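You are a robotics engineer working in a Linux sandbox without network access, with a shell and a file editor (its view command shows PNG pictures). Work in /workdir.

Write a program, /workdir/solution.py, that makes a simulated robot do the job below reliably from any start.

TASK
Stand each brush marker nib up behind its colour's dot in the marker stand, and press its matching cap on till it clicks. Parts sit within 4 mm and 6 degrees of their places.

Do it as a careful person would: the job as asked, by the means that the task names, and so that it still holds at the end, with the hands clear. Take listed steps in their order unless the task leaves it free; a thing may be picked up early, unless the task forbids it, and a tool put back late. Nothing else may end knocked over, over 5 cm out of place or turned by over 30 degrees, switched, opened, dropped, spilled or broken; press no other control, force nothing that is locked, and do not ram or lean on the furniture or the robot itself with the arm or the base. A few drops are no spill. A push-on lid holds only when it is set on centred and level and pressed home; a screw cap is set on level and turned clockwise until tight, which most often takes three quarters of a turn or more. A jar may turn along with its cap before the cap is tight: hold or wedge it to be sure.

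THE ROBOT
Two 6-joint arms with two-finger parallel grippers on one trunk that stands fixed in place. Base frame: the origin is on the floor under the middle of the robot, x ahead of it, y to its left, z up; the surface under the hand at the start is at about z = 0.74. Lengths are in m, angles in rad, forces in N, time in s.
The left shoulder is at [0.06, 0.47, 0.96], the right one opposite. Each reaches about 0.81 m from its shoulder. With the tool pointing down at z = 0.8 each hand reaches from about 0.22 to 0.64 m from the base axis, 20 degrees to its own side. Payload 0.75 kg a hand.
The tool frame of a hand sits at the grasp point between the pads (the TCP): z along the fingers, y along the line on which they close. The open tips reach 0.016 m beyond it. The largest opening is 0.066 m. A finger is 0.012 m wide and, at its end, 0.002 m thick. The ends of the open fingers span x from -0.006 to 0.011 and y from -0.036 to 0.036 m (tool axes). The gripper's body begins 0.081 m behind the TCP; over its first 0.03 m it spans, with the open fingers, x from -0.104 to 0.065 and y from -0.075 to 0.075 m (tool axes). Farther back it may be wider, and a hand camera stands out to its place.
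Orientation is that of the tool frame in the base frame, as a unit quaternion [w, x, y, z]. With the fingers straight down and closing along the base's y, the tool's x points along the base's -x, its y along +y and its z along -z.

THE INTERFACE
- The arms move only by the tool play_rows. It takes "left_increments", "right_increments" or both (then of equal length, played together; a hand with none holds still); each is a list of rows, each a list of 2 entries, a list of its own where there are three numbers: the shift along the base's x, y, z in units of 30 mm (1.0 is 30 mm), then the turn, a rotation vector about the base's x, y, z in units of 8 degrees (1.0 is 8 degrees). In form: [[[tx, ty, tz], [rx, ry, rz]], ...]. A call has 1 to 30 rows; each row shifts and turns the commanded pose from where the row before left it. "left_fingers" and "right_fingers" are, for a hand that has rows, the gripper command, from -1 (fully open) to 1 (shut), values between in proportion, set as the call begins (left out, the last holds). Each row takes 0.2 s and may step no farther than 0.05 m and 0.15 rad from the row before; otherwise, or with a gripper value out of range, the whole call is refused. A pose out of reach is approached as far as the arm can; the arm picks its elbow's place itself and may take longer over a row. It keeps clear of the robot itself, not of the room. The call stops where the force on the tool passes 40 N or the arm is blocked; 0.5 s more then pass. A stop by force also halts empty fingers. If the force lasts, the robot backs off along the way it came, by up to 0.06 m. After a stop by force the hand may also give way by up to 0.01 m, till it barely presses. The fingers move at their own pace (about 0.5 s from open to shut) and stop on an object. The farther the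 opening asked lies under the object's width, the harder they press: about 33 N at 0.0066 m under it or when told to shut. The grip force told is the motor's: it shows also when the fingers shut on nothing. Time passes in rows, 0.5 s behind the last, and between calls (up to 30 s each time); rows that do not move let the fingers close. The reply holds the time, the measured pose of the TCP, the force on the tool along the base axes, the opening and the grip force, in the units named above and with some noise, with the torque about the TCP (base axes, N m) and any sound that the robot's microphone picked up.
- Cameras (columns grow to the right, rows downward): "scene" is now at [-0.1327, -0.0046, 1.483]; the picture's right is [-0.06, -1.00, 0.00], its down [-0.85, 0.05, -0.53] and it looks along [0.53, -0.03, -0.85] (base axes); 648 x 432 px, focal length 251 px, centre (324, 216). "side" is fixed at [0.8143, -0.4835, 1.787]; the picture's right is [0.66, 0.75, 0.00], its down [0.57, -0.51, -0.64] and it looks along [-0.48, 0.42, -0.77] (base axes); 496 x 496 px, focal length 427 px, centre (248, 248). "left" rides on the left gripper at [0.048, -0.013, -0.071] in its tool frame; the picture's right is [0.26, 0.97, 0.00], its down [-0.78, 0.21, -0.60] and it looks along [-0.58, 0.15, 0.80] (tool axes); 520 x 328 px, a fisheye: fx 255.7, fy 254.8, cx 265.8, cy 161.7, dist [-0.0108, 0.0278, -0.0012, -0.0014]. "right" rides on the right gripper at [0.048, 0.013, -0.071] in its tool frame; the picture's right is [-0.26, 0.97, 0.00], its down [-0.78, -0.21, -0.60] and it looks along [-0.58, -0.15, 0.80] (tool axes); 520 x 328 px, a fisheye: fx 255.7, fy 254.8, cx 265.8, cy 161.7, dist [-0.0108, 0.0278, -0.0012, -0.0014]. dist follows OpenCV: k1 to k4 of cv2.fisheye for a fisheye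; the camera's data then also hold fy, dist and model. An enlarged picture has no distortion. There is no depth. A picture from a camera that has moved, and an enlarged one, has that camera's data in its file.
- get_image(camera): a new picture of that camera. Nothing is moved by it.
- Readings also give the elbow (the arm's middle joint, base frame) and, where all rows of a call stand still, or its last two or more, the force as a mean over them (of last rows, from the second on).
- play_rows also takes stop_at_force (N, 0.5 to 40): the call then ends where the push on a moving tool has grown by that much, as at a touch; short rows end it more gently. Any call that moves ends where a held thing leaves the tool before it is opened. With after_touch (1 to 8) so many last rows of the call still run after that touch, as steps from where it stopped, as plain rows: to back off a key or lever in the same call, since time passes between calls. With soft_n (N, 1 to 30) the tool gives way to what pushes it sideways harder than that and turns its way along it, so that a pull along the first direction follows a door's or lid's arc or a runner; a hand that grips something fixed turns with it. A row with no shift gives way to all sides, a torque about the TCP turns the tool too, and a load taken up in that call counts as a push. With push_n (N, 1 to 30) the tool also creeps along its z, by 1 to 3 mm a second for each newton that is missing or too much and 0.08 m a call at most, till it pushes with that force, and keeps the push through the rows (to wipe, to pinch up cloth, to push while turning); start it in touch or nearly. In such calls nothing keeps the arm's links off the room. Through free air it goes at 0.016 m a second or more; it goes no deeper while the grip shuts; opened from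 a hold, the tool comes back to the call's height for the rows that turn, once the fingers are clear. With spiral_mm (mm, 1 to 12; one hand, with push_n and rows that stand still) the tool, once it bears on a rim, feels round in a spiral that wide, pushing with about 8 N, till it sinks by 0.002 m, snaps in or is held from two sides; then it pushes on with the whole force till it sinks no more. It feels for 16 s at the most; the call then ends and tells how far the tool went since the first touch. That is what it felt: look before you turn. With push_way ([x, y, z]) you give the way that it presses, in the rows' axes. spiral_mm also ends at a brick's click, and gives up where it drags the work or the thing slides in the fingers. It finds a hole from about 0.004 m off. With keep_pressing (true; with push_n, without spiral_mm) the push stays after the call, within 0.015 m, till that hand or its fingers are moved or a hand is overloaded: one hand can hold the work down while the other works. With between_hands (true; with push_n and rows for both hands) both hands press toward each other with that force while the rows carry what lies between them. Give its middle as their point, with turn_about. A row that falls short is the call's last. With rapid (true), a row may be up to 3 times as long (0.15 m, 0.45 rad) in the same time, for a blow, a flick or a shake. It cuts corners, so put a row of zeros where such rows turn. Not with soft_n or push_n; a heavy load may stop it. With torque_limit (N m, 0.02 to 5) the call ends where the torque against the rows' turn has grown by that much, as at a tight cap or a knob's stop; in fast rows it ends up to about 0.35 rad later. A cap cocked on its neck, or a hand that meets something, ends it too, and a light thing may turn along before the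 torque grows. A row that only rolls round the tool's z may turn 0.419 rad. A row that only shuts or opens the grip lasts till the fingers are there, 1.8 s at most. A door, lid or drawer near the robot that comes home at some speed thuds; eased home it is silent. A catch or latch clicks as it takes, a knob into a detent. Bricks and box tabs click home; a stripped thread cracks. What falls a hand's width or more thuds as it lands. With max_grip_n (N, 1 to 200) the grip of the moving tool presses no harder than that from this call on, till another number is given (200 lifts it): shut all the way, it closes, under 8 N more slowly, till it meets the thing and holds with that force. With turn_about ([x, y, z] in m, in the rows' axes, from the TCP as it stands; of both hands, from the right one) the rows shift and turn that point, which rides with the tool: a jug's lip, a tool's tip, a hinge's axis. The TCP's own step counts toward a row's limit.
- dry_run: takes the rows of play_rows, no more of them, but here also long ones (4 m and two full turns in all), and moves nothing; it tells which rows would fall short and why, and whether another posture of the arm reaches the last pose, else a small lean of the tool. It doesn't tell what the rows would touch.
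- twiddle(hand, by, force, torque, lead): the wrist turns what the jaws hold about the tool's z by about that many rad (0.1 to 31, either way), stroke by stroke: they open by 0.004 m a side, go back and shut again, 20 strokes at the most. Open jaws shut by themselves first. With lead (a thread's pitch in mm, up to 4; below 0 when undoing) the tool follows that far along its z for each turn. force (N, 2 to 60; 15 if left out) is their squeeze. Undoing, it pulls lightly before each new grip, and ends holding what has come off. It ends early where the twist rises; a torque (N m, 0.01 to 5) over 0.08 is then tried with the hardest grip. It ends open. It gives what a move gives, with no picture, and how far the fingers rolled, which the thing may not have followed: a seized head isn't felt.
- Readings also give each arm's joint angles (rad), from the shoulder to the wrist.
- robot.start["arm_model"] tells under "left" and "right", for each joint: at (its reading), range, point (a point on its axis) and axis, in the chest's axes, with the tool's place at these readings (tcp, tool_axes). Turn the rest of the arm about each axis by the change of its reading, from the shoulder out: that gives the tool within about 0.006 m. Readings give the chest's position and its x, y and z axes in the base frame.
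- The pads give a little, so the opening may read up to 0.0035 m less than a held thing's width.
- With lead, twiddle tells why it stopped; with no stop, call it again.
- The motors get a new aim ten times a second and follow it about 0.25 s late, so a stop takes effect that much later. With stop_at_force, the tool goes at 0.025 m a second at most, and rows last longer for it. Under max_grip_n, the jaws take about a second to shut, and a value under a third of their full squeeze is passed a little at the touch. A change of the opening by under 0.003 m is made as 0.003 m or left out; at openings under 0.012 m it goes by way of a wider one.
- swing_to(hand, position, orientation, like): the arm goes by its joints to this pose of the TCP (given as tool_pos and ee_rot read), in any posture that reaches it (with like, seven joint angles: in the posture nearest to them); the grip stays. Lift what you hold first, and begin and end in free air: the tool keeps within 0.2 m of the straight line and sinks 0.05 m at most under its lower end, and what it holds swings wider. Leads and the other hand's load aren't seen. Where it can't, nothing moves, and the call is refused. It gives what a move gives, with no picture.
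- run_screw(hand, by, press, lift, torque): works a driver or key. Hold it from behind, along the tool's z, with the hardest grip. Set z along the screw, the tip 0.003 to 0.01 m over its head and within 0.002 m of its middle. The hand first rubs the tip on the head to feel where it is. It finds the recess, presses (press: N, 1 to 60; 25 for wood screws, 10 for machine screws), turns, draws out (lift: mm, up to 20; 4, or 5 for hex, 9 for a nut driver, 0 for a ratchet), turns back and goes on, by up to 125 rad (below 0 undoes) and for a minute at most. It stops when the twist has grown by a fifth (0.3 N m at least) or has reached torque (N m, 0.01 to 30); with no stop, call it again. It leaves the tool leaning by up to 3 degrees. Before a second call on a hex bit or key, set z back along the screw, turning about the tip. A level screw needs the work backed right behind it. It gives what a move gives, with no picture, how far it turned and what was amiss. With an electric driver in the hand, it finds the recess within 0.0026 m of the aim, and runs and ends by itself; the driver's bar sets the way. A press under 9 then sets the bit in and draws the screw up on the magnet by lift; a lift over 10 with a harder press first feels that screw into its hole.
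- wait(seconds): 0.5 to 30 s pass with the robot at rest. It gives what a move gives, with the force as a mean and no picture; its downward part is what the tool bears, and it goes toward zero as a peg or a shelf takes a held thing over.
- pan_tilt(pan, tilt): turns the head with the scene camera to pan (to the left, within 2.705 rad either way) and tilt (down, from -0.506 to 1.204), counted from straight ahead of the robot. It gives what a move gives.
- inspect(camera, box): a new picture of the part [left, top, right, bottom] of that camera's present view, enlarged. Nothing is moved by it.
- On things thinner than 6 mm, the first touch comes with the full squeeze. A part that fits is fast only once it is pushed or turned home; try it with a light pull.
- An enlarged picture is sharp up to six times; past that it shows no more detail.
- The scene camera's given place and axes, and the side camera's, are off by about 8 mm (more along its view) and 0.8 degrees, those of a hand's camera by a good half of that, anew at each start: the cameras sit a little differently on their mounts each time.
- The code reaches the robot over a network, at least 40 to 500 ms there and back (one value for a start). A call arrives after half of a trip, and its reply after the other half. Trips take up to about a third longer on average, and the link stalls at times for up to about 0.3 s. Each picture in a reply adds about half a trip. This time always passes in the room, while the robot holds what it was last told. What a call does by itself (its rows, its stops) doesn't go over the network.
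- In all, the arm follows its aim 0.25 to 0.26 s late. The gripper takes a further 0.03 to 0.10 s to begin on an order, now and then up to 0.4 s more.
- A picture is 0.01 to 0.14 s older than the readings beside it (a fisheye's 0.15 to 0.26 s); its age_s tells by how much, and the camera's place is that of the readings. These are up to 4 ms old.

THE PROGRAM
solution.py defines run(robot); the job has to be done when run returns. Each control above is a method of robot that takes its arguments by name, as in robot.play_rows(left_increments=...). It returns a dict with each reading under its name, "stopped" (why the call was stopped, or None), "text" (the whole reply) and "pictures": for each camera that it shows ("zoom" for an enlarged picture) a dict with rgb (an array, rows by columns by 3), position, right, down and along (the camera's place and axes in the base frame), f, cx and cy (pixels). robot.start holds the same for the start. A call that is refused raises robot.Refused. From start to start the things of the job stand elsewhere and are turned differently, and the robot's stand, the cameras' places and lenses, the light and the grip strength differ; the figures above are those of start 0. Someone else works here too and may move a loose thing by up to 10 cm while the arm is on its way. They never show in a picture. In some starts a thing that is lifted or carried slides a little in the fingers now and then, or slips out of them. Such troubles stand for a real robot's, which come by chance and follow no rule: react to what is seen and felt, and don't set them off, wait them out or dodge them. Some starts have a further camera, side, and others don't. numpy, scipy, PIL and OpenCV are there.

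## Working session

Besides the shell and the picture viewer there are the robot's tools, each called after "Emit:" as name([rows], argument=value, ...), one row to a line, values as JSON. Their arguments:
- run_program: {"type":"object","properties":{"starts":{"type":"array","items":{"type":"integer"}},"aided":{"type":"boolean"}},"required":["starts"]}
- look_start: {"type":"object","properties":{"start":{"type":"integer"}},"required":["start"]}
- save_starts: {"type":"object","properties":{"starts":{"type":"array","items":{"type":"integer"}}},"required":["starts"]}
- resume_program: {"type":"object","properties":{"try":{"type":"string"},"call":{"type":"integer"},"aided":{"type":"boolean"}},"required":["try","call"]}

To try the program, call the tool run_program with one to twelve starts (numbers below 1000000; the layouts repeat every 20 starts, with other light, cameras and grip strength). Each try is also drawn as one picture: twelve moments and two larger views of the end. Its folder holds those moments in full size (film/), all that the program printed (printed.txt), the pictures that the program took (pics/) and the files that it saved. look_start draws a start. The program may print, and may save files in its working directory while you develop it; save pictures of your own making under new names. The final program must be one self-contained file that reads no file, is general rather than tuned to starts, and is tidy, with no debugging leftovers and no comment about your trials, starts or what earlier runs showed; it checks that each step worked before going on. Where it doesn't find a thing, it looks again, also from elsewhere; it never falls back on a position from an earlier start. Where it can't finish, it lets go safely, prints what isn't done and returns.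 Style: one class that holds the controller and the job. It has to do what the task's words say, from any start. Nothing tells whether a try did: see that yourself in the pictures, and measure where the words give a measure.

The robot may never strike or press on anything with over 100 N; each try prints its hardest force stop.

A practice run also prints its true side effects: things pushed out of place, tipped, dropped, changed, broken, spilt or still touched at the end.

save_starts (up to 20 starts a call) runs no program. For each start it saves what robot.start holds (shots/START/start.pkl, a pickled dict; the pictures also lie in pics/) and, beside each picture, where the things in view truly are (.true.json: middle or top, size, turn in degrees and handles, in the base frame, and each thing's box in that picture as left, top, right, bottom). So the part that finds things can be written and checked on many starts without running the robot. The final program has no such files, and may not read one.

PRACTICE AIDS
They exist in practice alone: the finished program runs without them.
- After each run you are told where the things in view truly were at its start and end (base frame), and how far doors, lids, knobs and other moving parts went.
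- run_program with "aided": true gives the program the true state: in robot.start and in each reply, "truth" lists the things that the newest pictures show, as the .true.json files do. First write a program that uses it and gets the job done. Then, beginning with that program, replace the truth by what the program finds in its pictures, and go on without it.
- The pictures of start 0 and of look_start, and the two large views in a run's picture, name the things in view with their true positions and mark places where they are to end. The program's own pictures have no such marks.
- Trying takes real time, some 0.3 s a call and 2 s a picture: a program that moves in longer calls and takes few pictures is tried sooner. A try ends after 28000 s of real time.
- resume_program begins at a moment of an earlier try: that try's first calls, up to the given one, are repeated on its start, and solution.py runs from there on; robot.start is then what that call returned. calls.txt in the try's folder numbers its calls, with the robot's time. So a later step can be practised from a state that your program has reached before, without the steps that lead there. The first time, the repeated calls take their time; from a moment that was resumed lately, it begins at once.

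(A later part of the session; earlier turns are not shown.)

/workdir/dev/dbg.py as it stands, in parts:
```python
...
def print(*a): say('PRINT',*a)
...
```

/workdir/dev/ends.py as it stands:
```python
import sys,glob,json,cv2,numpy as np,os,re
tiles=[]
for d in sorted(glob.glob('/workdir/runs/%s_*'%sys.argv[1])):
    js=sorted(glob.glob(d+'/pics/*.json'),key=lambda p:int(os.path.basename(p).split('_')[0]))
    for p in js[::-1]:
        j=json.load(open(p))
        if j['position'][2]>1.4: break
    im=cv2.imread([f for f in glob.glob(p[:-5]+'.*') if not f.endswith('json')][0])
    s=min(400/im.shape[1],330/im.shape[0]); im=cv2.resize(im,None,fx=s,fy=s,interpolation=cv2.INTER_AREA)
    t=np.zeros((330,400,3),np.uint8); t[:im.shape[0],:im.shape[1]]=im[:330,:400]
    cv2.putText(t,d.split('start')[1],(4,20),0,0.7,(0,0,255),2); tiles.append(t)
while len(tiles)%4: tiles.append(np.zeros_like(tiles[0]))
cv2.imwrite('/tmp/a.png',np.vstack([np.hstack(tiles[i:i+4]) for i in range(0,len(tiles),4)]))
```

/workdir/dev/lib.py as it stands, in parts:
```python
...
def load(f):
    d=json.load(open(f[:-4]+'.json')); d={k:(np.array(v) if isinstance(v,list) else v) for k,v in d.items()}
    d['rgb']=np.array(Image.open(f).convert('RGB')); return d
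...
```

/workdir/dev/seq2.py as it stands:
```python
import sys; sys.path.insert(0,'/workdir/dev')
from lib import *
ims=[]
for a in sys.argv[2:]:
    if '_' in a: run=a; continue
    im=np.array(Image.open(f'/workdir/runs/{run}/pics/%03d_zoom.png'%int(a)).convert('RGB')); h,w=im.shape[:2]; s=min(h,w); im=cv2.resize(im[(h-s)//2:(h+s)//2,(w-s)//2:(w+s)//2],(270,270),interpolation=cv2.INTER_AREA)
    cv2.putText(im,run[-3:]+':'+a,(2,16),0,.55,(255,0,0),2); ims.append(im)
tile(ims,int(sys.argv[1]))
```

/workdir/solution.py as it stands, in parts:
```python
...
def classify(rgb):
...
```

Emit:
run_program(starts=[436,437,438,439,440,441,442,443,444,445,446,448])

```text
start 436: the program ran to its end; ended at 1279 s after 851 calls; force stops 0; side effects: none; picture: runs/029_start436/film.png
truly, at the start (base frame, m): marker stand middle [0.453, 0.075, 0.77], turned 29.0 degrees; yellow brush marker middle [0.541, 0.313, 0.754], turned 104.0 degrees; orange brush marker middle [0.502, -0.238, 0.754], turned 79.0 degrees; red brush marker middle [0.432, 0.31, 0.754], turned 105.0 degrees; pink brush marker middle [0.39, -0.241, 0.754], turned 81.0 degrees; purple brush marker middle [0.561, -0.229, 0.754], turned 75.0 degrees; blue brush marker middle [0.382, 0.317, 0.754], turned 110.0 degrees; teal brush marker middle [0.45, -0.232, 0.754], turned 76.0 degrees; green brush marker middle [0.49, 0.32, 0.754], turned 108.0 degrees; yellow marker cap middle [0.338, -0.216, 0.756], turned 7.0 degrees; orange marker cap middle [0.316, 0.226, 0.765], turned 91.0 degrees; red marker cap middle [0.33, -0.31, 0.765], turned 91.0 degrees; pink marker cap middle [0.314, 0.33, 0.765], turned 91.0 degrees; purple marker cap middle [0.312, 0.382, 0.765], turned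 91.0 degrees; blue marker cap middle [0.321, -0.27, 0.756], turned -31.0 degrees; teal marker cap middle [0.313, 0.295, 0.756], turned -132.0 degrees
truly, at the end (base frame, m): marker stand middle [0.453, 0.076, 0.77], turned 29.0 degrees; yellow brush marker middle [0.337, 0.025, 0.826], turned -108.0 degrees; orange brush marker middle [0.368, 0.043, 0.826], turned -62.0 degrees; red brush marker middle [0.4, 0.06, 0.826], turned -118.0 degrees; pink brush marker middle [0.432, 0.078, 0.826], turned -75.0 degrees; purple brush marker middle [0.463, 0.095, 0.826], turned -79.0 degrees; blue brush marker middle [0.494, 0.112, 0.826], turned -93.0 degrees; teal brush marker middle [0.527, 0.129, 0.826], turned 79.0 degrees; green brush marker middle [0.558, 0.147, 0.826], turned -77.0 degrees; yellow marker cap middle [0.337, 0.025, 0.883], turned -170.0 degrees; orange marker cap middle [0.368, 0.043, 0.883], turned 168.0 degrees; red marker cap middle [0.4, 0.06, 0.883], turned -26.0 degrees; pink marker cap middle [0.432, 0.078, 0.883], turned -162.0 degrees; purple marker cap middle [0.463, 0.095, 0.883], turned 144.0 degrees; blue marker cap middle [0.494, 0.112, 0.883], turned 7.0 degrees; teal marker cap middle [0.527, 0.129, 0.883], turned 125.0 degrees
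All markers stand behind their dots, caps clicked on.

start 437: the program ran to its end; ended at 1286 s after 852 calls; force stops 0; side effects: none; picture: runs/029_start437/film.png
truly, at the start (base frame, m): marker stand middle [0.514, 0.0, 0.77], turned -92.0 degrees; yellow brush marker middle [0.603, 0.268, 0.754], turned 109.0 degrees; orange brush marker middle [0.535, -0.28, 0.754], turned 66.0 degrees; red brush marker middle [0.494, 0.271, 0.754], turned 110.0 degrees; pink brush marker middle [0.423, -0.277, 0.754], turned 68.0 degrees; purple brush marker middle [0.595, -0.274, 0.754], turned 63.0 degrees; blue brush marker middle [0.445, 0.281, 0.754], turned 114.0 degrees; teal brush marker middle [0.484, -0.271, 0.754], turned 64.0 degrees; green brush marker middle [0.553, 0.278, 0.754], turned 112.0 degrees; yellow marker cap middle [0.366, -0.22, 0.756], turned 29.0 degrees; orange marker cap middle [0.374, 0.194, 0.765], turned 88.0 degrees; red marker cap middle [0.377, -0.328, 0.756], turned -77.0 degrees; pink marker cap middle [0.377, 0.298, 0.765], turned 88.0 degrees; purple marker cap middle [0.378, 0.35, 0.765], turned 88.0 degrees; blue marker cap middle [0.361, -0.29, 0.765], turned 88.0 degrees; teal marker cap middle [0.396, 0.263, 0.756], turned -50.0 degrees
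truly, at the end (base frame, m): marker stand middle [0.514, 0.0, 0.77], turned -92.0 degrees; yellow brush marker middle [0.53, 0.125, 0.826], turned -86.0 degrees; orange brush marker middle [0.529, 0.089, 0.826], turned -116.0 degrees; red brush marker middle [0.528, 0.053, 0.826], turned 3.0 degrees; pink brush marker middle [0.526, 0.016, 0.826], turned -111.0 degrees; purple brush marker middle [0.526, -0.019, 0.826], turned -152.0 degrees; blue brush marker middle [0.525, -0.055, 0.826], turned -17.0 degrees; teal brush marker middle [0.523, -0.091, 0.826], turned -102.0 degrees; green brush marker middle [0.523, -0.126, 0.826], turned 79.0 degrees; yellow marker cap middle [0.53, 0.125, 0.883], turned 69.0 degrees; orange marker cap middle [0.529, 0.089, 0.883], turned -24.0 degrees; red marker cap middle [0.528, 0.053, 0.883], turned -134.0 degrees; pink marker cap middle [0.526, 0.016, 0.883], turned -16.0 degrees; purple marker cap middle [0.526, -0.019, 0.883], turned -155.0 degrees; blue marker cap middle [0.525, -0.055, 0.883], turned -112.0 degrees; teal marker cap middle [0.523, -0.091, 0.883], turned 143.0 degrees
All markers stand behind their dots, caps clicked on.

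start 438: the program ran to its end; ended at 1407 s after 854 calls; force stops 0; side effects: none; picture: runs/029_start438/film.png
truly, at the start (base frame, m): marker stand middle [0.507, -0.014, 0.77], turned -89.0 degrees; yellow brush marker middle [0.585, 0.258, 0.754], turned 111.0 degrees; orange brush marker middle [0.539, -0.293, 0.754], turned 68.0 degrees; red brush marker middle [0.476, 0.256, 0.754], turned 112.0 degrees; pink brush marker middle [0.427, -0.295, 0.754], turned 70.0 degrees; purple brush marker middle [0.598, -0.284, 0.754], turned 65.0 degrees; blue brush marker middle [0.427, 0.264, 0.754], turned 116.0 degrees; teal brush marker middle [0.487, -0.286, 0.754], turned 66.0 degrees; green brush marker middle [0.534, 0.265, 0.754], turned 115.0 degrees; yellow marker cap middle [0.365, -0.258, 0.765], turned 91.0 degrees; orange marker cap middle [0.359, 0.174, 0.765], turned 91.0 degrees; red marker cap middle [0.379, -0.381, 0.756], turned -42.0 degrees; pink marker cap middle [0.341, 0.257, 0.756], turned -112.0 degrees; purple marker cap middle [0.357, 0.33, 0.765], turned 91.0 degrees; blue marker cap middle [0.365, -0.31, 0.765], turned 91.0 degrees; teal marker cap middle [0.359, 0.226, 0.765], turned 91.0 degrees
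truly, at the end (base frame, m): marker stand middle [0.507, -0.014, 0.77], turned -89.0 degrees; yellow brush marker middle [0.517, 0.111, 0.826], turned -84.0 degrees; orange brush marker middle [0.517, 0.075, 0.826], turned -111.0 degrees; red brush marker middle [0.518, 0.04, 0.826], turned 5.0 degrees; pink brush marker middle [0.519, 0.003, 0.826], turned -103.0 degrees; purple brush marker middle [0.518, -0.033, 0.826], turned -162.0 degrees; blue brush marker middle [0.52, -0.068, 0.826], turned -1.0 degrees; teal brush marker middle [0.521, -0.104, 0.826], turned -97.0 degrees; green brush marker middle [0.521, -0.14, 0.826], turned 87.0 degrees; yellow marker cap middle [0.517, 0.111, 0.883], turned -87.0 degrees; orange marker cap middle [0.517, 0.075, 0.883], turned -30.0 degrees; red marker cap middle [0.518, 0.04, 0.883], turned 165.0 degrees; pink marker cap middle [0.519, 0.003, 0.883], turned 152.0 degrees; purple marker cap middle [0.518, -0.033, 0.883], turned -165.0 degrees; blue marker cap middle [0.52, -0.068, 0.883], turned -89.0 degrees; teal marker cap middle [0.521, -0.104, 0.883], turned 162.0 degrees
All markers stand behind their dots, caps clicked on.

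start 439: the program ran to its end; ended at 1481 s after 946 calls; force stops 0; side effects: none; picture: runs/029_start439/film.png
truly, at the start (base frame, m): marker stand middle [0.568, 0.0, 0.77], turned -90.0 degrees; yellow brush marker middle [0.65, 0.271, 0.754], turned 111.0 degrees; orange brush marker middle [0.597, -0.279, 0.754], turned 68.0 degrees; red brush marker middle [0.541, 0.271, 0.754], turned 111.0 degrees; pink brush marker middle [0.485, -0.279, 0.754], turned 69.0 degrees; purple brush marker middle [0.656, -0.271, 0.754], turned 64.0 degrees; blue brush marker middle [0.491, 0.279, 0.754], turned 116.0 degrees; teal brush marker middle [0.545, -0.271, 0.754], turned 65.0 degrees; green brush marker middle [0.599, 0.279, 0.754], turned 114.0 degrees; yellow marker cap middle [0.423, -0.242, 0.765], turned 90.0 degrees; orange marker cap middle [0.423, 0.19, 0.765], turned 90.0 degrees; red marker cap middle [0.423, -0.346, 0.765], turned 90.0 degrees; pink marker cap middle [0.441, 0.285, 0.756], turned 170.0 degrees; purple marker cap middle [0.423, 0.346, 0.765], turned 90.0 degrees; blue marker cap middle [0.423, -0.294, 0.765], turned 90.0 degrees; teal marker cap middle [0.44, 0.23, 0.756], turned -161.0 degrees
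truly, at the end (base frame, m): marker stand middle [0.568, 0.0, 0.77], turned -90.0 degrees; yellow brush marker middle [0.58, 0.126, 0.826], turned -97.0 degrees; orange brush marker middle [0.58, 0.089, 0.826], turned -117.0 degrees; red brush marker middle [0.58, 0.054, 0.826], turned 5.0 degrees; pink brush marker middle [0.581, 0.018, 0.826], turned -149.0 degrees; purple brush marker middle [0.58, -0.018, 0.826], turned -130.0 degrees; blue brush marker middle [0.581, -0.054, 0.826], turned 69.0 degrees; teal brush marker middle [0.581, -0.09, 0.826], turned -117.0 degrees; green brush marker middle [0.581, -0.127, 0.826], turned 103.0 degrees; yellow marker cap middle [0.58, 0.126, 0.883], turned 77.0 degrees; orange marker cap middle [0.58, 0.089, 0.883], turned 50.0 degrees; red marker cap middle [0.58, 0.054, 0.883], turned 61.0 degrees; pink marker cap middle [0.581, 0.018, 0.883], turned 163.0 degrees; purple marker cap middle [0.58, -0.018, 0.883], turned -167.0 degrees; blue marker cap middle [0.581, -0.054, 0.883], turned 177.0 degrees; teal marker cap middle [0.581, -0.09, 0.883], turned 65.0 degrees
red cap: out of reach for the right arm
All markers stand behind their dots, caps clicked on.

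start 440: the program ran to its end; ended at 1159 s after 840 calls; force stops 0; side effects: none; picture: runs/029_start440/film.png
truly, at the start (base frame, m): marker stand middle [0.467, -0.017, 0.77], turned -89.0 degrees; yellow brush marker middle [0.542, 0.256, 0.754], turned 112.0 degrees; orange brush marker middle [0.502, -0.296, 0.754], turned 69.0 degrees; red brush marker middle [0.434, 0.253, 0.754], turned 113.0 degrees; pink brush marker middle [0.39, -0.298, 0.754], turned 71.0 degrees; purple brush marker middle [0.562, -0.286, 0.754], turned 66.0 degrees; blue brush marker middle [0.384, 0.26, 0.754], turned 117.0 degrees; teal brush marker middle [0.45, -0.289, 0.754], turned 67.0 degrees; green brush marker middle [0.492, 0.262, 0.754], turned 115.0 degrees; yellow marker cap middle [0.322, -0.249, 0.756], turned -71.0 degrees; orange marker cap middle [0.318, 0.169, 0.765], turned 91.0 degrees; red marker cap middle [0.33, -0.366, 0.765], turned 91.0 degrees; pink marker cap middle [0.315, 0.273, 0.765], turned 91.0 degrees; purple marker cap middle [0.314, 0.325, 0.765], turned 91.0 degrees; blue marker cap middle [0.329, -0.314, 0.765], turned 91.0 degrees; teal marker cap middle [0.317, 0.221, 0.765], turned 91.0 degrees
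truly, at the end (base frame, m): marker stand middle [0.467, -0.017, 0.77], turned -89.0 degrees; yellow brush marker middle [0.477, 0.109, 0.826], turned -91.0 degrees; orange brush marker middle [0.477, 0.073, 0.826], turned -107.0 degrees; red brush marker middle [0.478, 0.037, 0.826], turned 4.0 degrees; pink brush marker middle [0.479, 0.001, 0.826], turned -104.0 degrees; purple brush marker middle [0.479, -0.035, 0.826], turned -96.0 degrees; blue brush marker middle [0.48, -0.07, 0.826], turned -12.0 degrees; teal brush marker middle [0.482, -0.107, 0.826], turned -90.0 degrees; green brush marker middle [0.481, -0.143, 0.826], turned 88.0 degrees; yellow marker cap middle [0.477, 0.109, 0.883], turned -179.0 degrees; orange marker cap middle [0.477, 0.073, 0.883], turned -51.0 degrees; red marker cap middle [0.478, 0.037, 0.883], turned 47.0 degrees; pink marker cap middle [0.479, 0.001, 0.883], turned -76.0 degrees; purple marker cap middle [0.479, -0.035, 0.883], turned -48.0 degrees; blue marker cap middle [0.48, -0.07, 0.883], turned -70.0 degrees; teal marker cap middle [0.482, -0.107, 0.883], turned 141.0 degrees
All markers stand behind their dots, caps clicked on.

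start 441: the program ran to its end; ended at 1029 s after 809 calls; force stops 0; side effects: none; picture: runs/029_start441/film.png
truly, at the start (base frame, m): marker stand middle [0.52, -0.031, 0.77], turned 13.0 degrees; yellow brush marker middle [0.608, 0.23, 0.754], turned 108.0 degrees; orange brush marker middle [0.545, -0.319, 0.754], turned 69.0 degrees; red brush marker middle [0.499, 0.232, 0.754], turned 109.0 degrees; pink brush marker middle [0.433, -0.317, 0.754], turned 70.0 degrees; purple brush marker middle [0.605, -0.312, 0.754], turned 65.0 degrees; blue brush marker middle [0.45, 0.241, 0.754], turned 114.0 degrees; teal brush marker middle [0.494, -0.31, 0.754], turned 66.0 degrees; green brush marker middle [0.558, 0.239, 0.754], turned 112.0 degrees; yellow marker cap middle [0.372, -0.279, 0.765], turned 89.0 degrees; orange marker cap middle [0.366, 0.17, 0.756], turned -15.0 degrees; red marker cap middle [0.37, -0.383, 0.765], turned 89.0 degrees; pink marker cap middle [0.382, 0.257, 0.765], turned 89.0 degrees; purple marker cap middle [0.383, 0.309, 0.765], turned 89.0 degrees; blue marker cap middle [0.371, -0.331, 0.765], turned 89.0 degrees; teal marker cap middle [0.371, 0.21, 0.756], turned -18.0 degrees
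truly, at the end (base frame, m): marker stand middle [0.52, -0.031, 0.77], turned 13.0 degrees; yellow brush marker middle [0.394, -0.048, 0.826], turned -100.0 degrees; orange brush marker middle [0.43, -0.04, 0.826], turned -174.0 degrees; red brush marker middle [0.465, -0.031, 0.826], turned -18.0 degrees; pink brush marker middle [0.5, -0.024, 0.826], turned -104.0 degrees; purple brush marker middle [0.535, -0.016, 0.826], turned -60.0 degrees; blue brush marker middle [0.57, -0.007, 0.826], turned -61.0 degrees; teal brush marker middle [0.605, 0.001, 0.826], turned -117.0 degrees; green brush marker middle [0.641, 0.009, 0.826], turned -82.0 degrees; yellow marker cap middle [0.394, -0.048, 0.883], turned -140.0 degrees; orange marker cap middle [0.43, -0.04, 0.883], turned 148.0 degrees; red marker cap middle [0.465, -0.031, 0.883], turned -48.0 degrees; pink marker cap middle [0.5, -0.024, 0.883], turned -30.0 degrees; purple marker cap middle [0.535, -0.016, 0.883], turned -50.0 degrees; blue marker cap middle [0.57, -0.007, 0.883], turned 164.0 degrees; teal marker cap middle [0.605, 0.001, 0.883], turned 100.0 degrees
All markers stand behind their dots, caps clicked on.

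start 442: the program ran to its end; ended at 1096 s after 765 calls; force stops 0; side effects: none; picture: runs/029_start442/film.png
truly, at the start (base frame, m): marker stand middle [0.403, 0.006, 0.77], turned 123.0 degrees; yellow brush marker middle [0.497, 0.281, 0.754], turned 100.0 degrees; orange brush marker middle [0.452, -0.27, 0.754], turned 80.0 degrees; red brush marker middle [0.388, 0.279, 0.754], turned 101.0 degrees; pink brush marker middle [0.34, -0.272, 0.754], turned 82.0 degrees; purple brush marker middle [0.512, -0.261, 0.754], turned 76.0 degrees; blue brush marker middle [0.339, 0.287, 0.754], turned 105.0 degrees; teal brush marker middle [0.4, -0.263, 0.754], turned 77.0 degrees; green brush marker middle [0.447, 0.288, 0.754], turned 103.0 degrees; yellow marker cap middle [0.278, -0.235, 0.765], turned 91.0 degrees; orange marker cap middle [0.272, 0.197, 0.765], turned 91.0 degrees; red marker cap middle [0.294, -0.337, 0.756], turned 132.0 degrees; pink marker cap middle [0.282, 0.319, 0.756], turned -73.0 degrees; purple marker cap middle [0.269, 0.353, 0.765], turned 91.0 degrees; blue marker cap middle [0.278, -0.287, 0.765], turned 91.0 degrees; teal marker cap middle [0.288, 0.264, 0.756], turned 155.0 degrees
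truly, at the end (base frame, m): marker stand middle [0.403, 0.006, 0.77], turned 123.0 degrees; yellow brush marker middle [0.462, -0.106, 0.826], turned -72.0 degrees; orange brush marker middle [0.443, -0.076, 0.826], turned 165.0 degrees; red brush marker middle [0.423, -0.045, 0.826], turned -51.0 degrees; pink brush marker middle [0.404, -0.015, 0.826], turned 174.0 degrees; purple brush marker middle [0.384, 0.015, 0.826], turned 176.0 degrees; blue brush marker middle [0.364, 0.045, 0.826], turned -99.0 degrees; teal brush marker middle [0.343, 0.075, 0.826], turned -155.0 degrees; green brush marker middle [0.324, 0.106, 0.826], turned -100.0 degrees; yellow marker cap middle [0.462, -0.106, 0.883], turned -63.0 degrees; orange marker cap middle [0.443, -0.076, 0.883], turned 157.0 degrees; red marker cap middle [0.423, -0.045, 0.883], turned -172.0 degrees; pink marker cap middle [0.404, -0.015, 0.883], turned 83.0 degrees; purple marker cap middle [0.384, 0.015, 0.883], turned -162.0 degrees; blue marker cap middle [0.364, 0.045, 0.883], turned 14.0 degrees; teal marker cap middle [0.343, 0.075, 0.883], turned -158.0 degrees
All markers stand behind their dots, caps clicked on.

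start 443: the program ran to its end; ended at 1182 s after 769 calls; force stops 0; side effects: none; picture: runs/029_start443/film.png
truly, at the start (base frame, m): marker stand middle [0.408, 0.004, 0.77], turned -107.0 degrees; yellow brush marker middle [0.49, 0.261, 0.754], turned 108.0 degrees; orange brush marker middle [0.448, -0.29, 0.754], turned 73.0 degrees; red brush marker middle [0.381, 0.259, 0.754], turned 109.0 degrees; pink brush marker middle [0.336, -0.292, 0.754], turned 75.0 degrees; purple brush marker middle [0.507, -0.281, 0.754], turned 70.0 degrees; blue brush marker middle [0.332, 0.266, 0.754], turned 114.0 degrees; teal brush marker middle [0.396, -0.283, 0.754], turned 71.0 degrees; green brush marker middle [0.44, 0.268, 0.754], turned 112.0 degrees; yellow marker cap middle [0.273, -0.256, 0.765], turned 91.0 degrees; orange marker cap middle [0.265, 0.176, 0.765], turned 91.0 degrees; red marker cap middle [0.291, -0.356, 0.756], turned -31.0 degrees; pink marker cap middle [0.28, 0.26, 0.756], turned -22.0 degrees; purple marker cap middle [0.262, 0.332, 0.765], turned 91.0 degrees; blue marker cap middle [0.274, -0.308, 0.765], turned 91.0 degrees; teal marker cap middle [0.264, 0.228, 0.765], turned 91.0 degrees
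truly, at the end (base frame, m): marker stand middle [0.408, 0.004, 0.77], turned -107.0 degrees; yellow brush marker middle [0.455, 0.121, 0.826], turned -93.0 degrees; orange brush marker middle [0.444, 0.087, 0.826], turned -100.0 degrees; red brush marker middle [0.435, 0.052, 0.826], turned 15.0 degrees; pink brush marker middle [0.424, 0.018, 0.826], turned -93.0 degrees; purple brush marker middle [0.413, -0.016, 0.826], turned -90.0 degrees; blue brush marker middle [0.404, -0.051, 0.826], turned -13.0 degrees; teal brush marker middle [0.392, -0.085, 0.826], turned -96.0 degrees; green brush marker middle [0.383, -0.12, 0.826], turned -11.0 degrees; yellow marker cap middle [0.455, 0.121, 0.883], turned -16.0 degrees; orange marker cap middle [0.444, 0.087, 0.883], turned -131.0 degrees; red marker cap middle [0.435, 0.052, 0.883], turned -125.0 degrees; pink marker cap middle [0.424, 0.018, 0.883], turned 164.0 degrees; purple marker cap middle [0.413, -0.016, 0.883], turned -166.0 degrees; blue marker cap middle [0.404, -0.051, 0.883], turned 4.0 degrees; teal marker cap middle [0.392, -0.085, 0.883], turned -148.0 degrees
All markers stand behind their dots, caps clicked on.

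start 444: the program ran to its end; ended at 1188 s after 790 calls; force stops 0; side effects: none; picture: runs/029_start444/film.png
truly, at the start (base frame, m): marker stand middle [0.462, 0.001, 0.77], turned -89.0 degrees; yellow brush marker middle [0.539, 0.274, 0.754], turned 111.0 degrees; orange brush marker middle [0.496, -0.277, 0.754], turned 69.0 degrees; red brush marker middle [0.43, 0.272, 0.754], turned 112.0 degrees; pink brush marker middle [0.384, -0.279, 0.754], turned 71.0 degrees; purple brush marker middle [0.555, -0.268, 0.754], turned 66.0 degrees; blue brush marker middle [0.38, 0.279, 0.754], turned 117.0 degrees; teal brush marker middle [0.444, -0.27, 0.754], turned 66.0 degrees; green brush marker middle [0.488, 0.281, 0.754], turned 115.0 degrees; yellow marker cap middle [0.322, -0.224, 0.756], turned 21.0 degrees; orange marker cap middle [0.303, 0.2, 0.756], turned 119.0 degrees; red marker cap middle [0.317, -0.357, 0.756], turned 148.0 degrees; pink marker cap middle [0.312, 0.292, 0.765], turned 91.0 degrees; purple marker cap middle [0.292, 0.362, 0.756], turned -89.0 degrees; blue marker cap middle [0.322, -0.296, 0.765], turned 91.0 degrees; teal marker cap middle [0.313, 0.24, 0.765], turned 91.0 degrees
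truly, at the end (base frame, m): marker stand middle [0.462, 0.001, 0.77], turned -89.0 degrees; yellow brush marker middle [0.473, 0.128, 0.826], turned -91.0 degrees; orange brush marker middle [0.473, 0.092, 0.826], turned -107.0 degrees; red brush marker middle [0.473, 0.055, 0.826], turned 9.0 degrees; pink brush marker middle [0.475, 0.019, 0.826], turned -99.0 degrees; purple brush marker middle [0.475, -0.016, 0.826], turned -95.0 degrees; blue brush marker middle [0.475, -0.052, 0.826], turned -7.0 degrees; teal brush marker middle [0.477, -0.089, 0.826], turned -90.0 degrees; green brush marker middle [0.477, -0.124, 0.826], turned 102.0 degrees; yellow marker cap middle [0.473, 0.128, 0.883], turned -133.0 degrees; orange marker cap middle [0.473, 0.092, 0.883], turned -123.0 degrees; red marker cap middle [0.473, 0.055, 0.883], turned 163.0 degrees; pink marker cap middle [0.475, 0.019, 0.883], turned -86.0 degrees; purple marker cap middle [0.475, -0.016, 0.883], turned 160.0 degrees; blue marker cap middle [0.476, -0.052, 0.883], turned 20.0 degrees; teal marker cap middle [0.477, -0.089, 0.883], turned -140.0 degrees
All markers stand behind their dots, caps clicked on.

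start 445: the program ran to its end; ended at 1056 s after 828 calls; force stops 0; side effects: none; picture: runs/029_start445/film.png
truly, at the start (base frame, m): marker stand middle [0.54, 0.004, 0.77], turned -3.0 degrees; yellow brush marker middle [0.634, 0.324, 0.754], turned 99.0 degrees; orange brush marker middle [0.587, -0.227, 0.754], turned 79.0 degrees; red brush marker middle [0.525, 0.323, 0.754], turned 99.0 degrees; pink brush marker middle [0.475, -0.228, 0.754], turned 81.0 degrees; purple brush marker middle [0.647, -0.218, 0.754], turned 74.0 degrees; blue brush marker middle [0.476, 0.33, 0.754], turned 104.0 degrees; teal brush marker middle [0.535, -0.219, 0.754], turned 75.0 degrees; green brush marker middle [0.583, 0.332, 0.754], turned 102.0 degrees; yellow marker cap middle [0.413, -0.191, 0.765], turned 91.0 degrees; orange marker cap middle [0.408, 0.241, 0.765], turned 91.0 degrees; red marker cap middle [0.414, -0.295, 0.765], turned 91.0 degrees; pink marker cap middle [0.417, 0.334, 0.756], turned 74.0 degrees; purple marker cap middle [0.406, 0.397, 0.765], turned 91.0 degrees; blue marker cap middle [0.413, -0.243, 0.765], turned 91.0 degrees; teal marker cap middle [0.408, 0.293, 0.765], turned 91.0 degrees
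truly, at the end (base frame, m): marker stand middle [0.54, 0.004, 0.77], turned -3.0 degrees; yellow brush marker middle [0.414, 0.023, 0.826], turned -99.0 degrees; orange brush marker middle [0.451, 0.021, 0.826], turned -88.0 degrees; red brush marker middle [0.487, 0.019, 0.826], turned -14.0 degrees; pink brush marker middle [0.523, 0.017, 0.826], turned -109.0 degrees; purple brush marker middle [0.558, 0.015, 0.826], turned -102.0 degrees; blue brush marker middle [0.595, 0.014, 0.826], turned -61.0 degrees; teal brush marker middle [0.63, 0.012, 0.826], turned -129.0 degrees; green brush marker middle [0.666, 0.009, 0.826], turned -61.0 degrees; yellow marker cap middle [0.414, 0.023, 0.883], turned 8.0 degrees; orange marker cap middle [0.451, 0.021, 0.883], turned 50.0 degrees; red marker cap middle [0.487, 0.019, 0.883], turned -7.0 degrees; pink marker cap middle [0.523, 0.017, 0.883], turned 133.0 degrees; purple marker cap middle [0.558, 0.015, 0.883], turned 19.0 degrees; blue marker cap middle [0.595, 0.014, 0.883], turned 176.0 degrees; teal marker cap middle [0.63, 0.012, 0.883], turned -25.0 degrees
All markers stand behind their dots, caps clicked on.

start 446: the program ran to its end; ended at 1146 s after 847 calls; force stops 0; side effects: none; picture: runs/029_start446/film.png
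truly, at the start (base frame, m): marker stand middle [0.495, 0.033, 0.77], turned 38.0 degrees; yellow brush marker middle [0.597, 0.336, 0.754], turned 97.0 degrees; orange brush marker middle [0.536, -0.214, 0.754], turned 78.0 degrees; red brush marker middle [0.488, 0.337, 0.754], turned 98.0 degrees; pink brush marker middle [0.424, -0.212, 0.754], turned 80.0 degrees; purple brush marker middle [0.596, -0.207, 0.754], turned 74.0 degrees; blue brush marker middle [0.439, 0.346, 0.754], turned 103.0 degrees; teal brush marker middle [0.484, -0.205, 0.754], turned 75.0 degrees; green brush marker middle [0.546, 0.344, 0.754], turned 101.0 degrees; yellow marker cap middle [0.363, -0.174, 0.765], turned 89.0 degrees; orange marker cap middle [0.354, 0.269, 0.756], turned -30.0 degrees; red marker cap middle [0.348, -0.296, 0.756], turned 83.0 degrees; pink marker cap middle [0.37, 0.362, 0.765], turned 89.0 degrees; purple marker cap middle [0.371, 0.414, 0.765], turned 89.0 degrees; blue marker cap middle [0.362, -0.226, 0.765], turned 89.0 degrees; teal marker cap middle [0.37, 0.31, 0.765], turned 89.0 degrees
truly, at the end (base frame, m): marker stand middle [0.495, 0.033, 0.77], turned 38.0 degrees; yellow brush marker middle [0.388, -0.034, 0.826], turned -89.0 degrees; orange brush marker middle [0.416, -0.013, 0.826], turned -65.0 degrees; red brush marker middle [0.444, 0.01, 0.826], turned -92.0 degrees; pink brush marker middle [0.473, 0.031, 0.826], turned -70.0 degrees; purple brush marker middle [0.501, 0.054, 0.826], turned 100.0 degrees; blue brush marker middle [0.53, 0.075, 0.826], turned -77.0 degrees; teal brush marker middle [0.559, 0.097, 0.826], turned 107.0 degrees; green brush marker middle [0.588, 0.12, 0.826], turned -64.0 degrees;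 yellow marker cap middle [0.388, -0.034, 0.883], turned -152.0 degrees; orange marker cap middle [0.416, -0.013, 0.883], turned 132.0 degrees; red marker cap middle [0.444, 0.01, 0.883], turned -35.0 degrees; pink marker cap middle [0.473, 0.031, 0.883], turned 158.0 degrees; purple marker cap middle [0.501, 0.054, 0.883], turned 109.0 degrees; blue marker cap middle [0.53, 0.075, 0.883], turned 161.0 degrees; teal marker cap middle [0.559, 0.097, 0.883], turned 143.0 degrees
All markers stand behind their dots, caps clicked on.

start 448: the program ran to its end; ended at 1016 s after 824 calls; force stops 0; side effects: none; picture: runs/029_start448/film.png
truly, at the start (base frame, m): marker stand middle [0.42, -0.106, 0.77], turned -4.0 degrees; yellow brush marker middle [0.499, 0.221, 0.754], turned 110.0 degrees; orange brush marker middle [0.447, -0.329, 0.754], turned 63.0 degrees; red brush marker middle [0.391, 0.221, 0.754], turned 111.0 degrees; pink brush marker middle [0.335, -0.329, 0.754], turned 65.0 degrees; purple brush marker middle [0.507, -0.321, 0.754], turned 60.0 degrees; blue brush marker middle [0.341, 0.229, 0.754], turned 114.0 degrees; teal brush marker middle [0.395, -0.321, 0.754], turned 61.0 degrees; green brush marker middle [0.449, 0.229, 0.754], turned 113.0 degrees; yellow marker cap middle [0.273, -0.292, 0.765], turned 90.0 degrees; orange marker cap middle [0.273, 0.14, 0.765], turned 90.0 degrees; red marker cap middle [0.292, -0.404, 0.756], turned -174.0 degrees; pink marker cap middle [0.291, 0.241, 0.756], turned -25.0 degrees; purple marker cap middle [0.28, 0.278, 0.756], turned -141.0 degrees; blue marker cap middle [0.273, -0.344, 0.765], turned 90.0 degrees; teal marker cap middle [0.292, 0.196, 0.756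], turned -173.0 degrees
truly, at the end (base frame, m): marker stand middle [0.42, -0.106, 0.77], turned -4.0 degrees; yellow brush marker middle [0.295, -0.085, 0.826], turned -105.0 degrees; orange brush marker middle [0.331, -0.088, 0.826], turned -45.0 degrees; red brush marker middle [0.367, -0.09, 0.826], turned -98.0 degrees; pink brush marker middle [0.403, -0.093, 0.826], turned -71.0 degrees; purple brush marker middle [0.439, -0.095, 0.826], turned -86.0 degrees; blue brush marker middle [0.475, -0.097, 0.826], turned -86.0 degrees; teal brush marker middle [0.511, -0.1, 0.826], turned -88.0 degrees; green brush marker middle [0.547, -0.102, 0.826], turned 88.0 degrees; yellow marker cap middle [0.295, -0.085, 0.883], turned 180.0 degrees; orange marker cap middle [0.331, -0.088, 0.883], turned 177.0 degrees; red marker cap middle [0.367, -0.09, 0.883], turned -67.0 degrees; pink marker cap middle [0.403, -0.093, 0.883], turned 60.0 degrees; purple marker cap middle [0.439, -0.095, 0.883], turned 103.0 degrees; blue marker cap middle [0.475, -0.097, 0.883], turned -115.0 degrees; teal marker cap middle [0.511, -0.1, 0.883], turned 110.0 degrees
All markers stand behind their dots, caps clicked on.
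```

```bash
cd /workdir && python3 dev/ends.py 029 && cp /tmp/a.png /tmp/ends029.png; cat runs/029_*/printed.txt | sort | uniq -c; md5sum solution.py runs/029_start436/solution.py; grep -nE "open\(|pickle|truth|^import|^from|^class " solution.py; python3 - <<'E'
import sys; sys.path.insert(0,'/workdir/dev')
from lib import *
fs=sorted(glob.glob('/workdir/runs/029_start439/pics/*_zoom.png'),key=lambda f:int(f.split('/')[-1].split('_')[0]))
out=[]
for f in fs:
    p=load(f)
    if p['position'][2]>1.3: continue
    l=classify(np.float32(p['rgb'])); h,w=l.shape; c=l[h//3:2*h//3,w//3:2*w//3]; b=np.bincount(c.ravel(),minlength=11)[:8]
    if b.argmax()==2 and b.max()>.01*c.size: out.append(int(f.split('/')[-1].split('_')[0]))
print(out)
E
```

```text
     12 All markers stand behind their dots, caps clicked on.
      1 red cap: out of reach for the right arm
a8dd9b656f8d3dc3456ac3bdc8b28350  solution.py
a8dd9b656f8d3dc3456ac3bdc8b28350  runs/029_start436/solution.py
7:import re
8:from functools import partial
9:from itertools import islice, product
10:from types import SimpleNamespace as Record
12:import cv2
13:import numpy as np
14:from numpy.linalg import inv, norm
15:from scipy.optimize import least_squares
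16:from scipy.sparse.csgraph import dijkstra
17:from scipy.spatial.transform import Rotation
731:class Job:
[23, 40, 43, 185, 197, 198, 203, 204, 211, 212, 220, 262, 399, 402, 432, 436, 444, 450, 456, 475, 524, 571, 781, 786, 989, 992]
```

View /tmp/ends029.png

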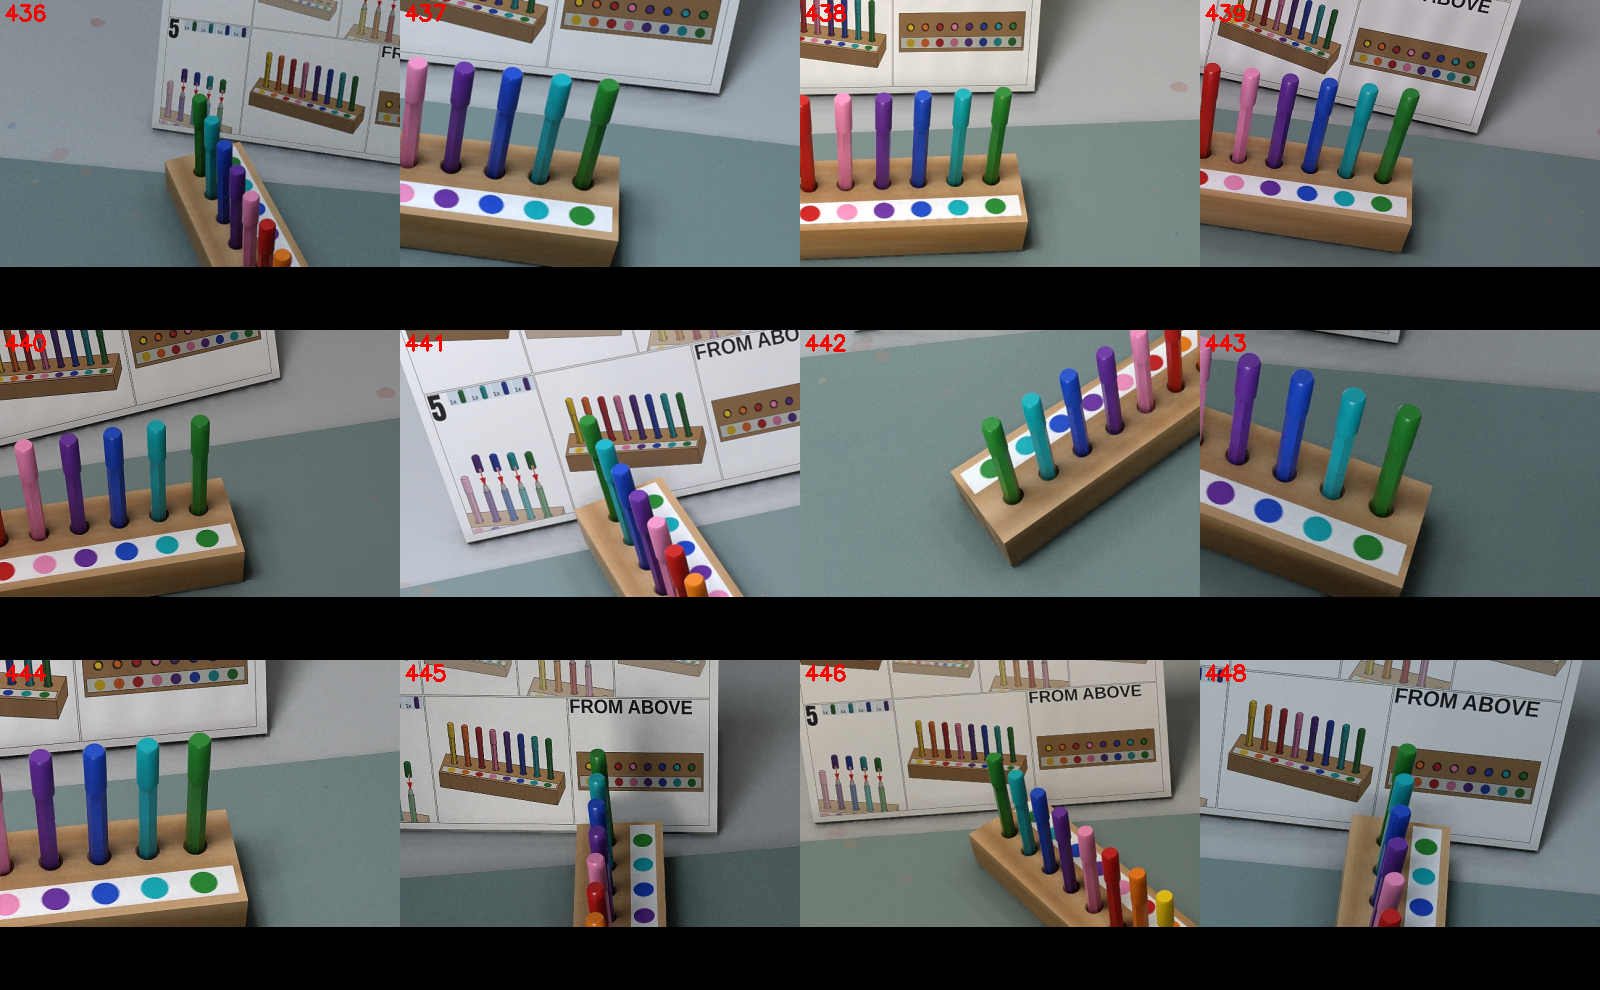

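```bash
cd /workdir && python3 dev/seq2.py 6 029_start439 $(ls runs/029_start439/pics/*_zoom.png | sed 's/.*\///;s/_.*//' | sort -n | awk '$1+0>=429 && $1+0<=500' | head -30)
```

```text
(no output)
```

View /tmp/a.png

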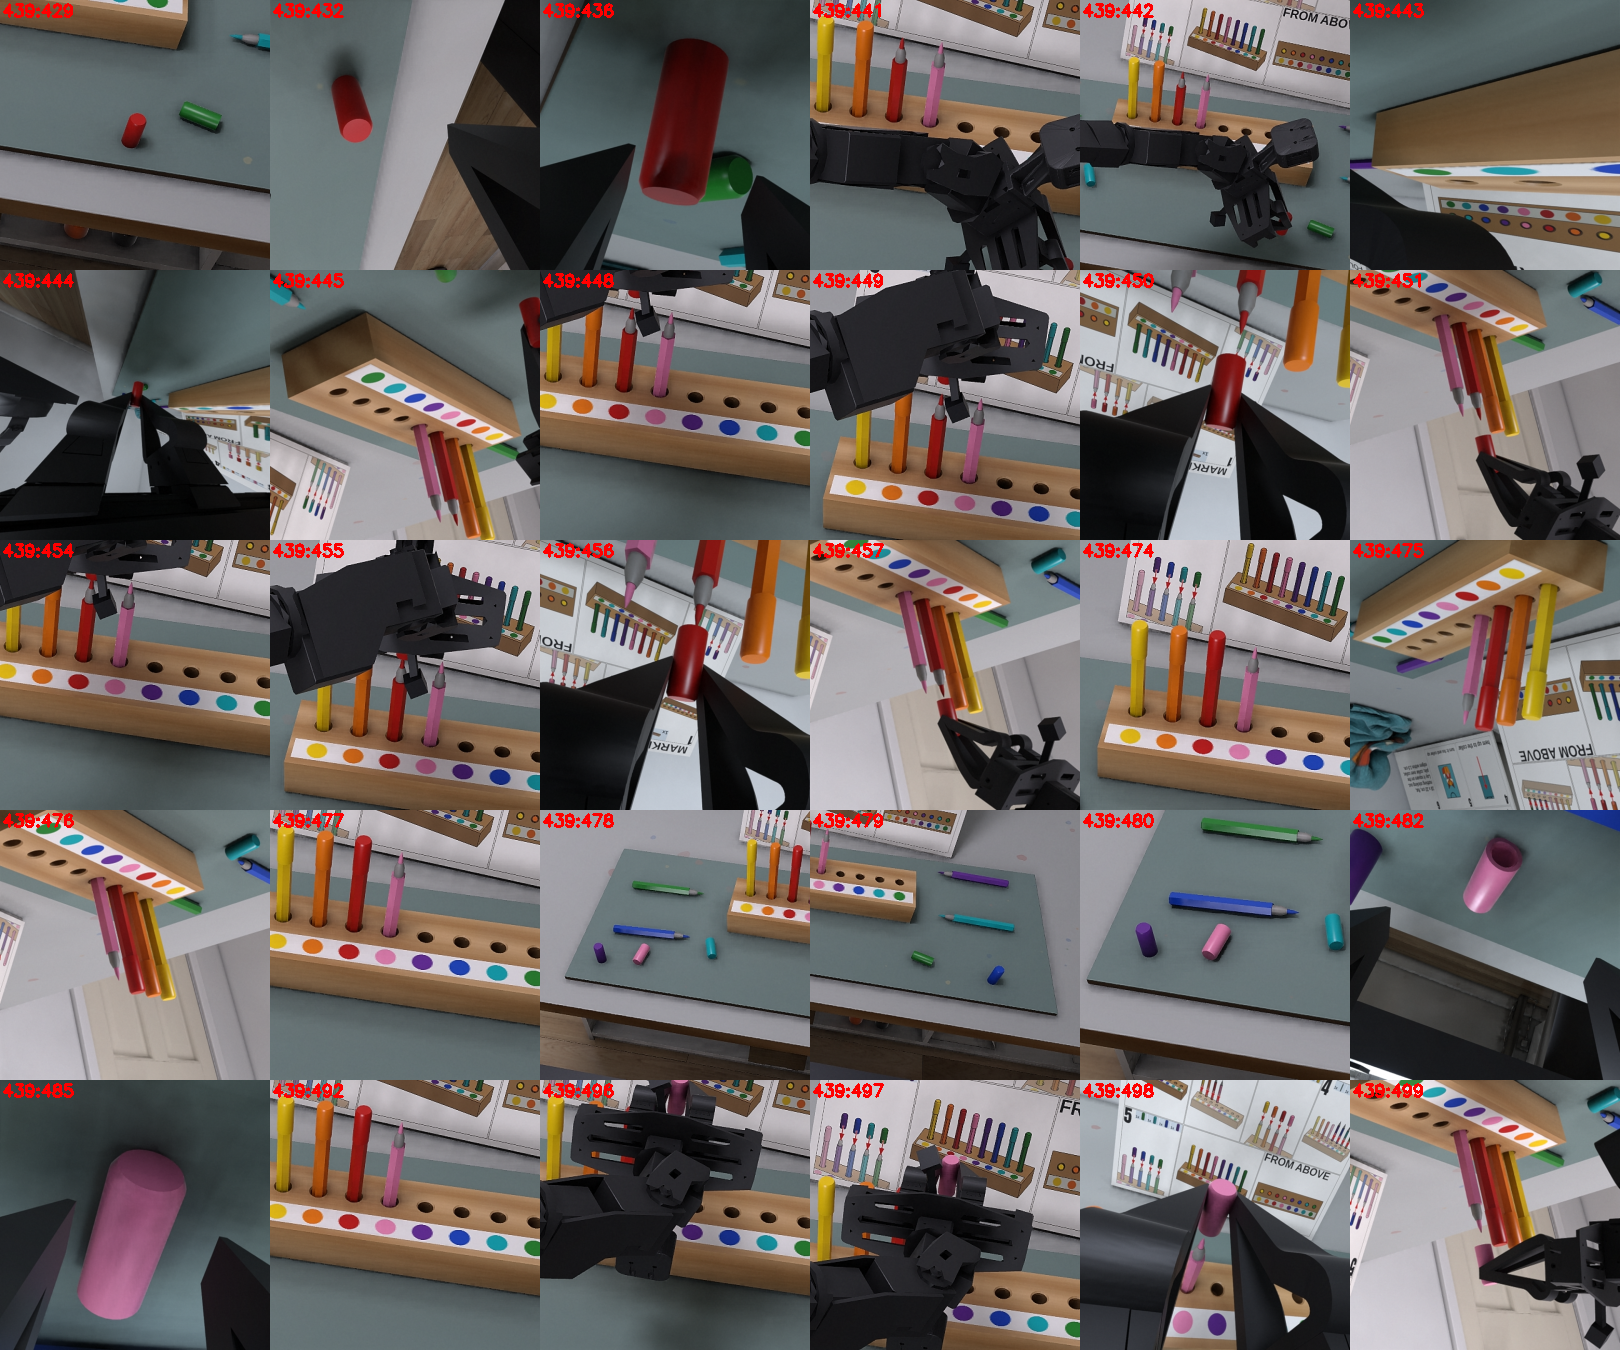

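```bash
cd /workdir && python3 dev/seq2.py 6 029_start439 $(ls runs/029_start439/pics/*_zoom.png | sed 's/.*\///;s/_.*//' | sort -n | awk '$1+0>=394 && $1+0<=428' | head -18); md5sum solution.py
```

```text
a8dd9b656f8d3dc3456ac3bdc8b28350  solution.py
```

View /tmp/a.png

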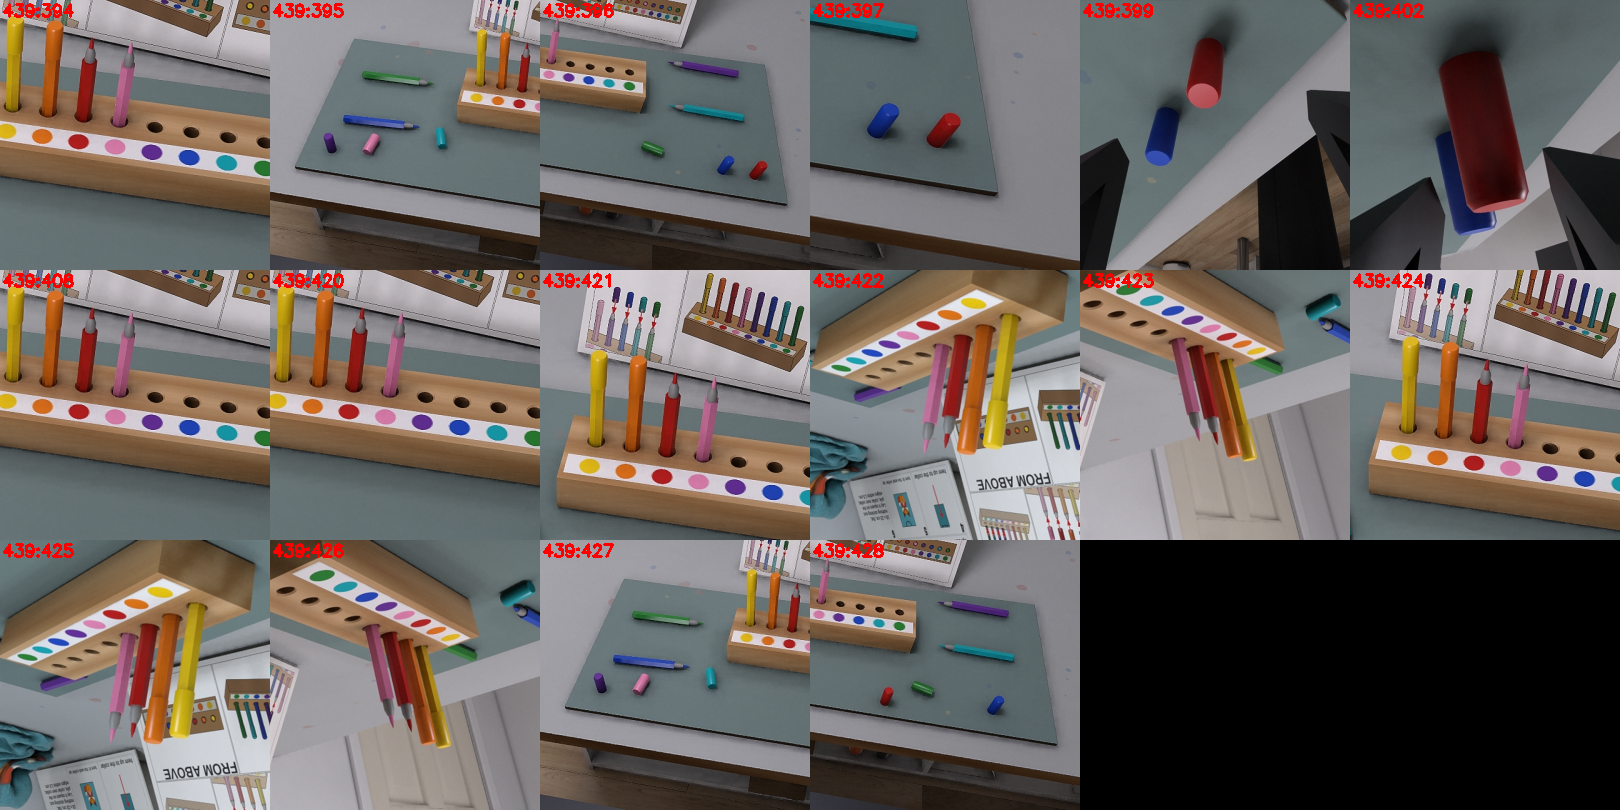

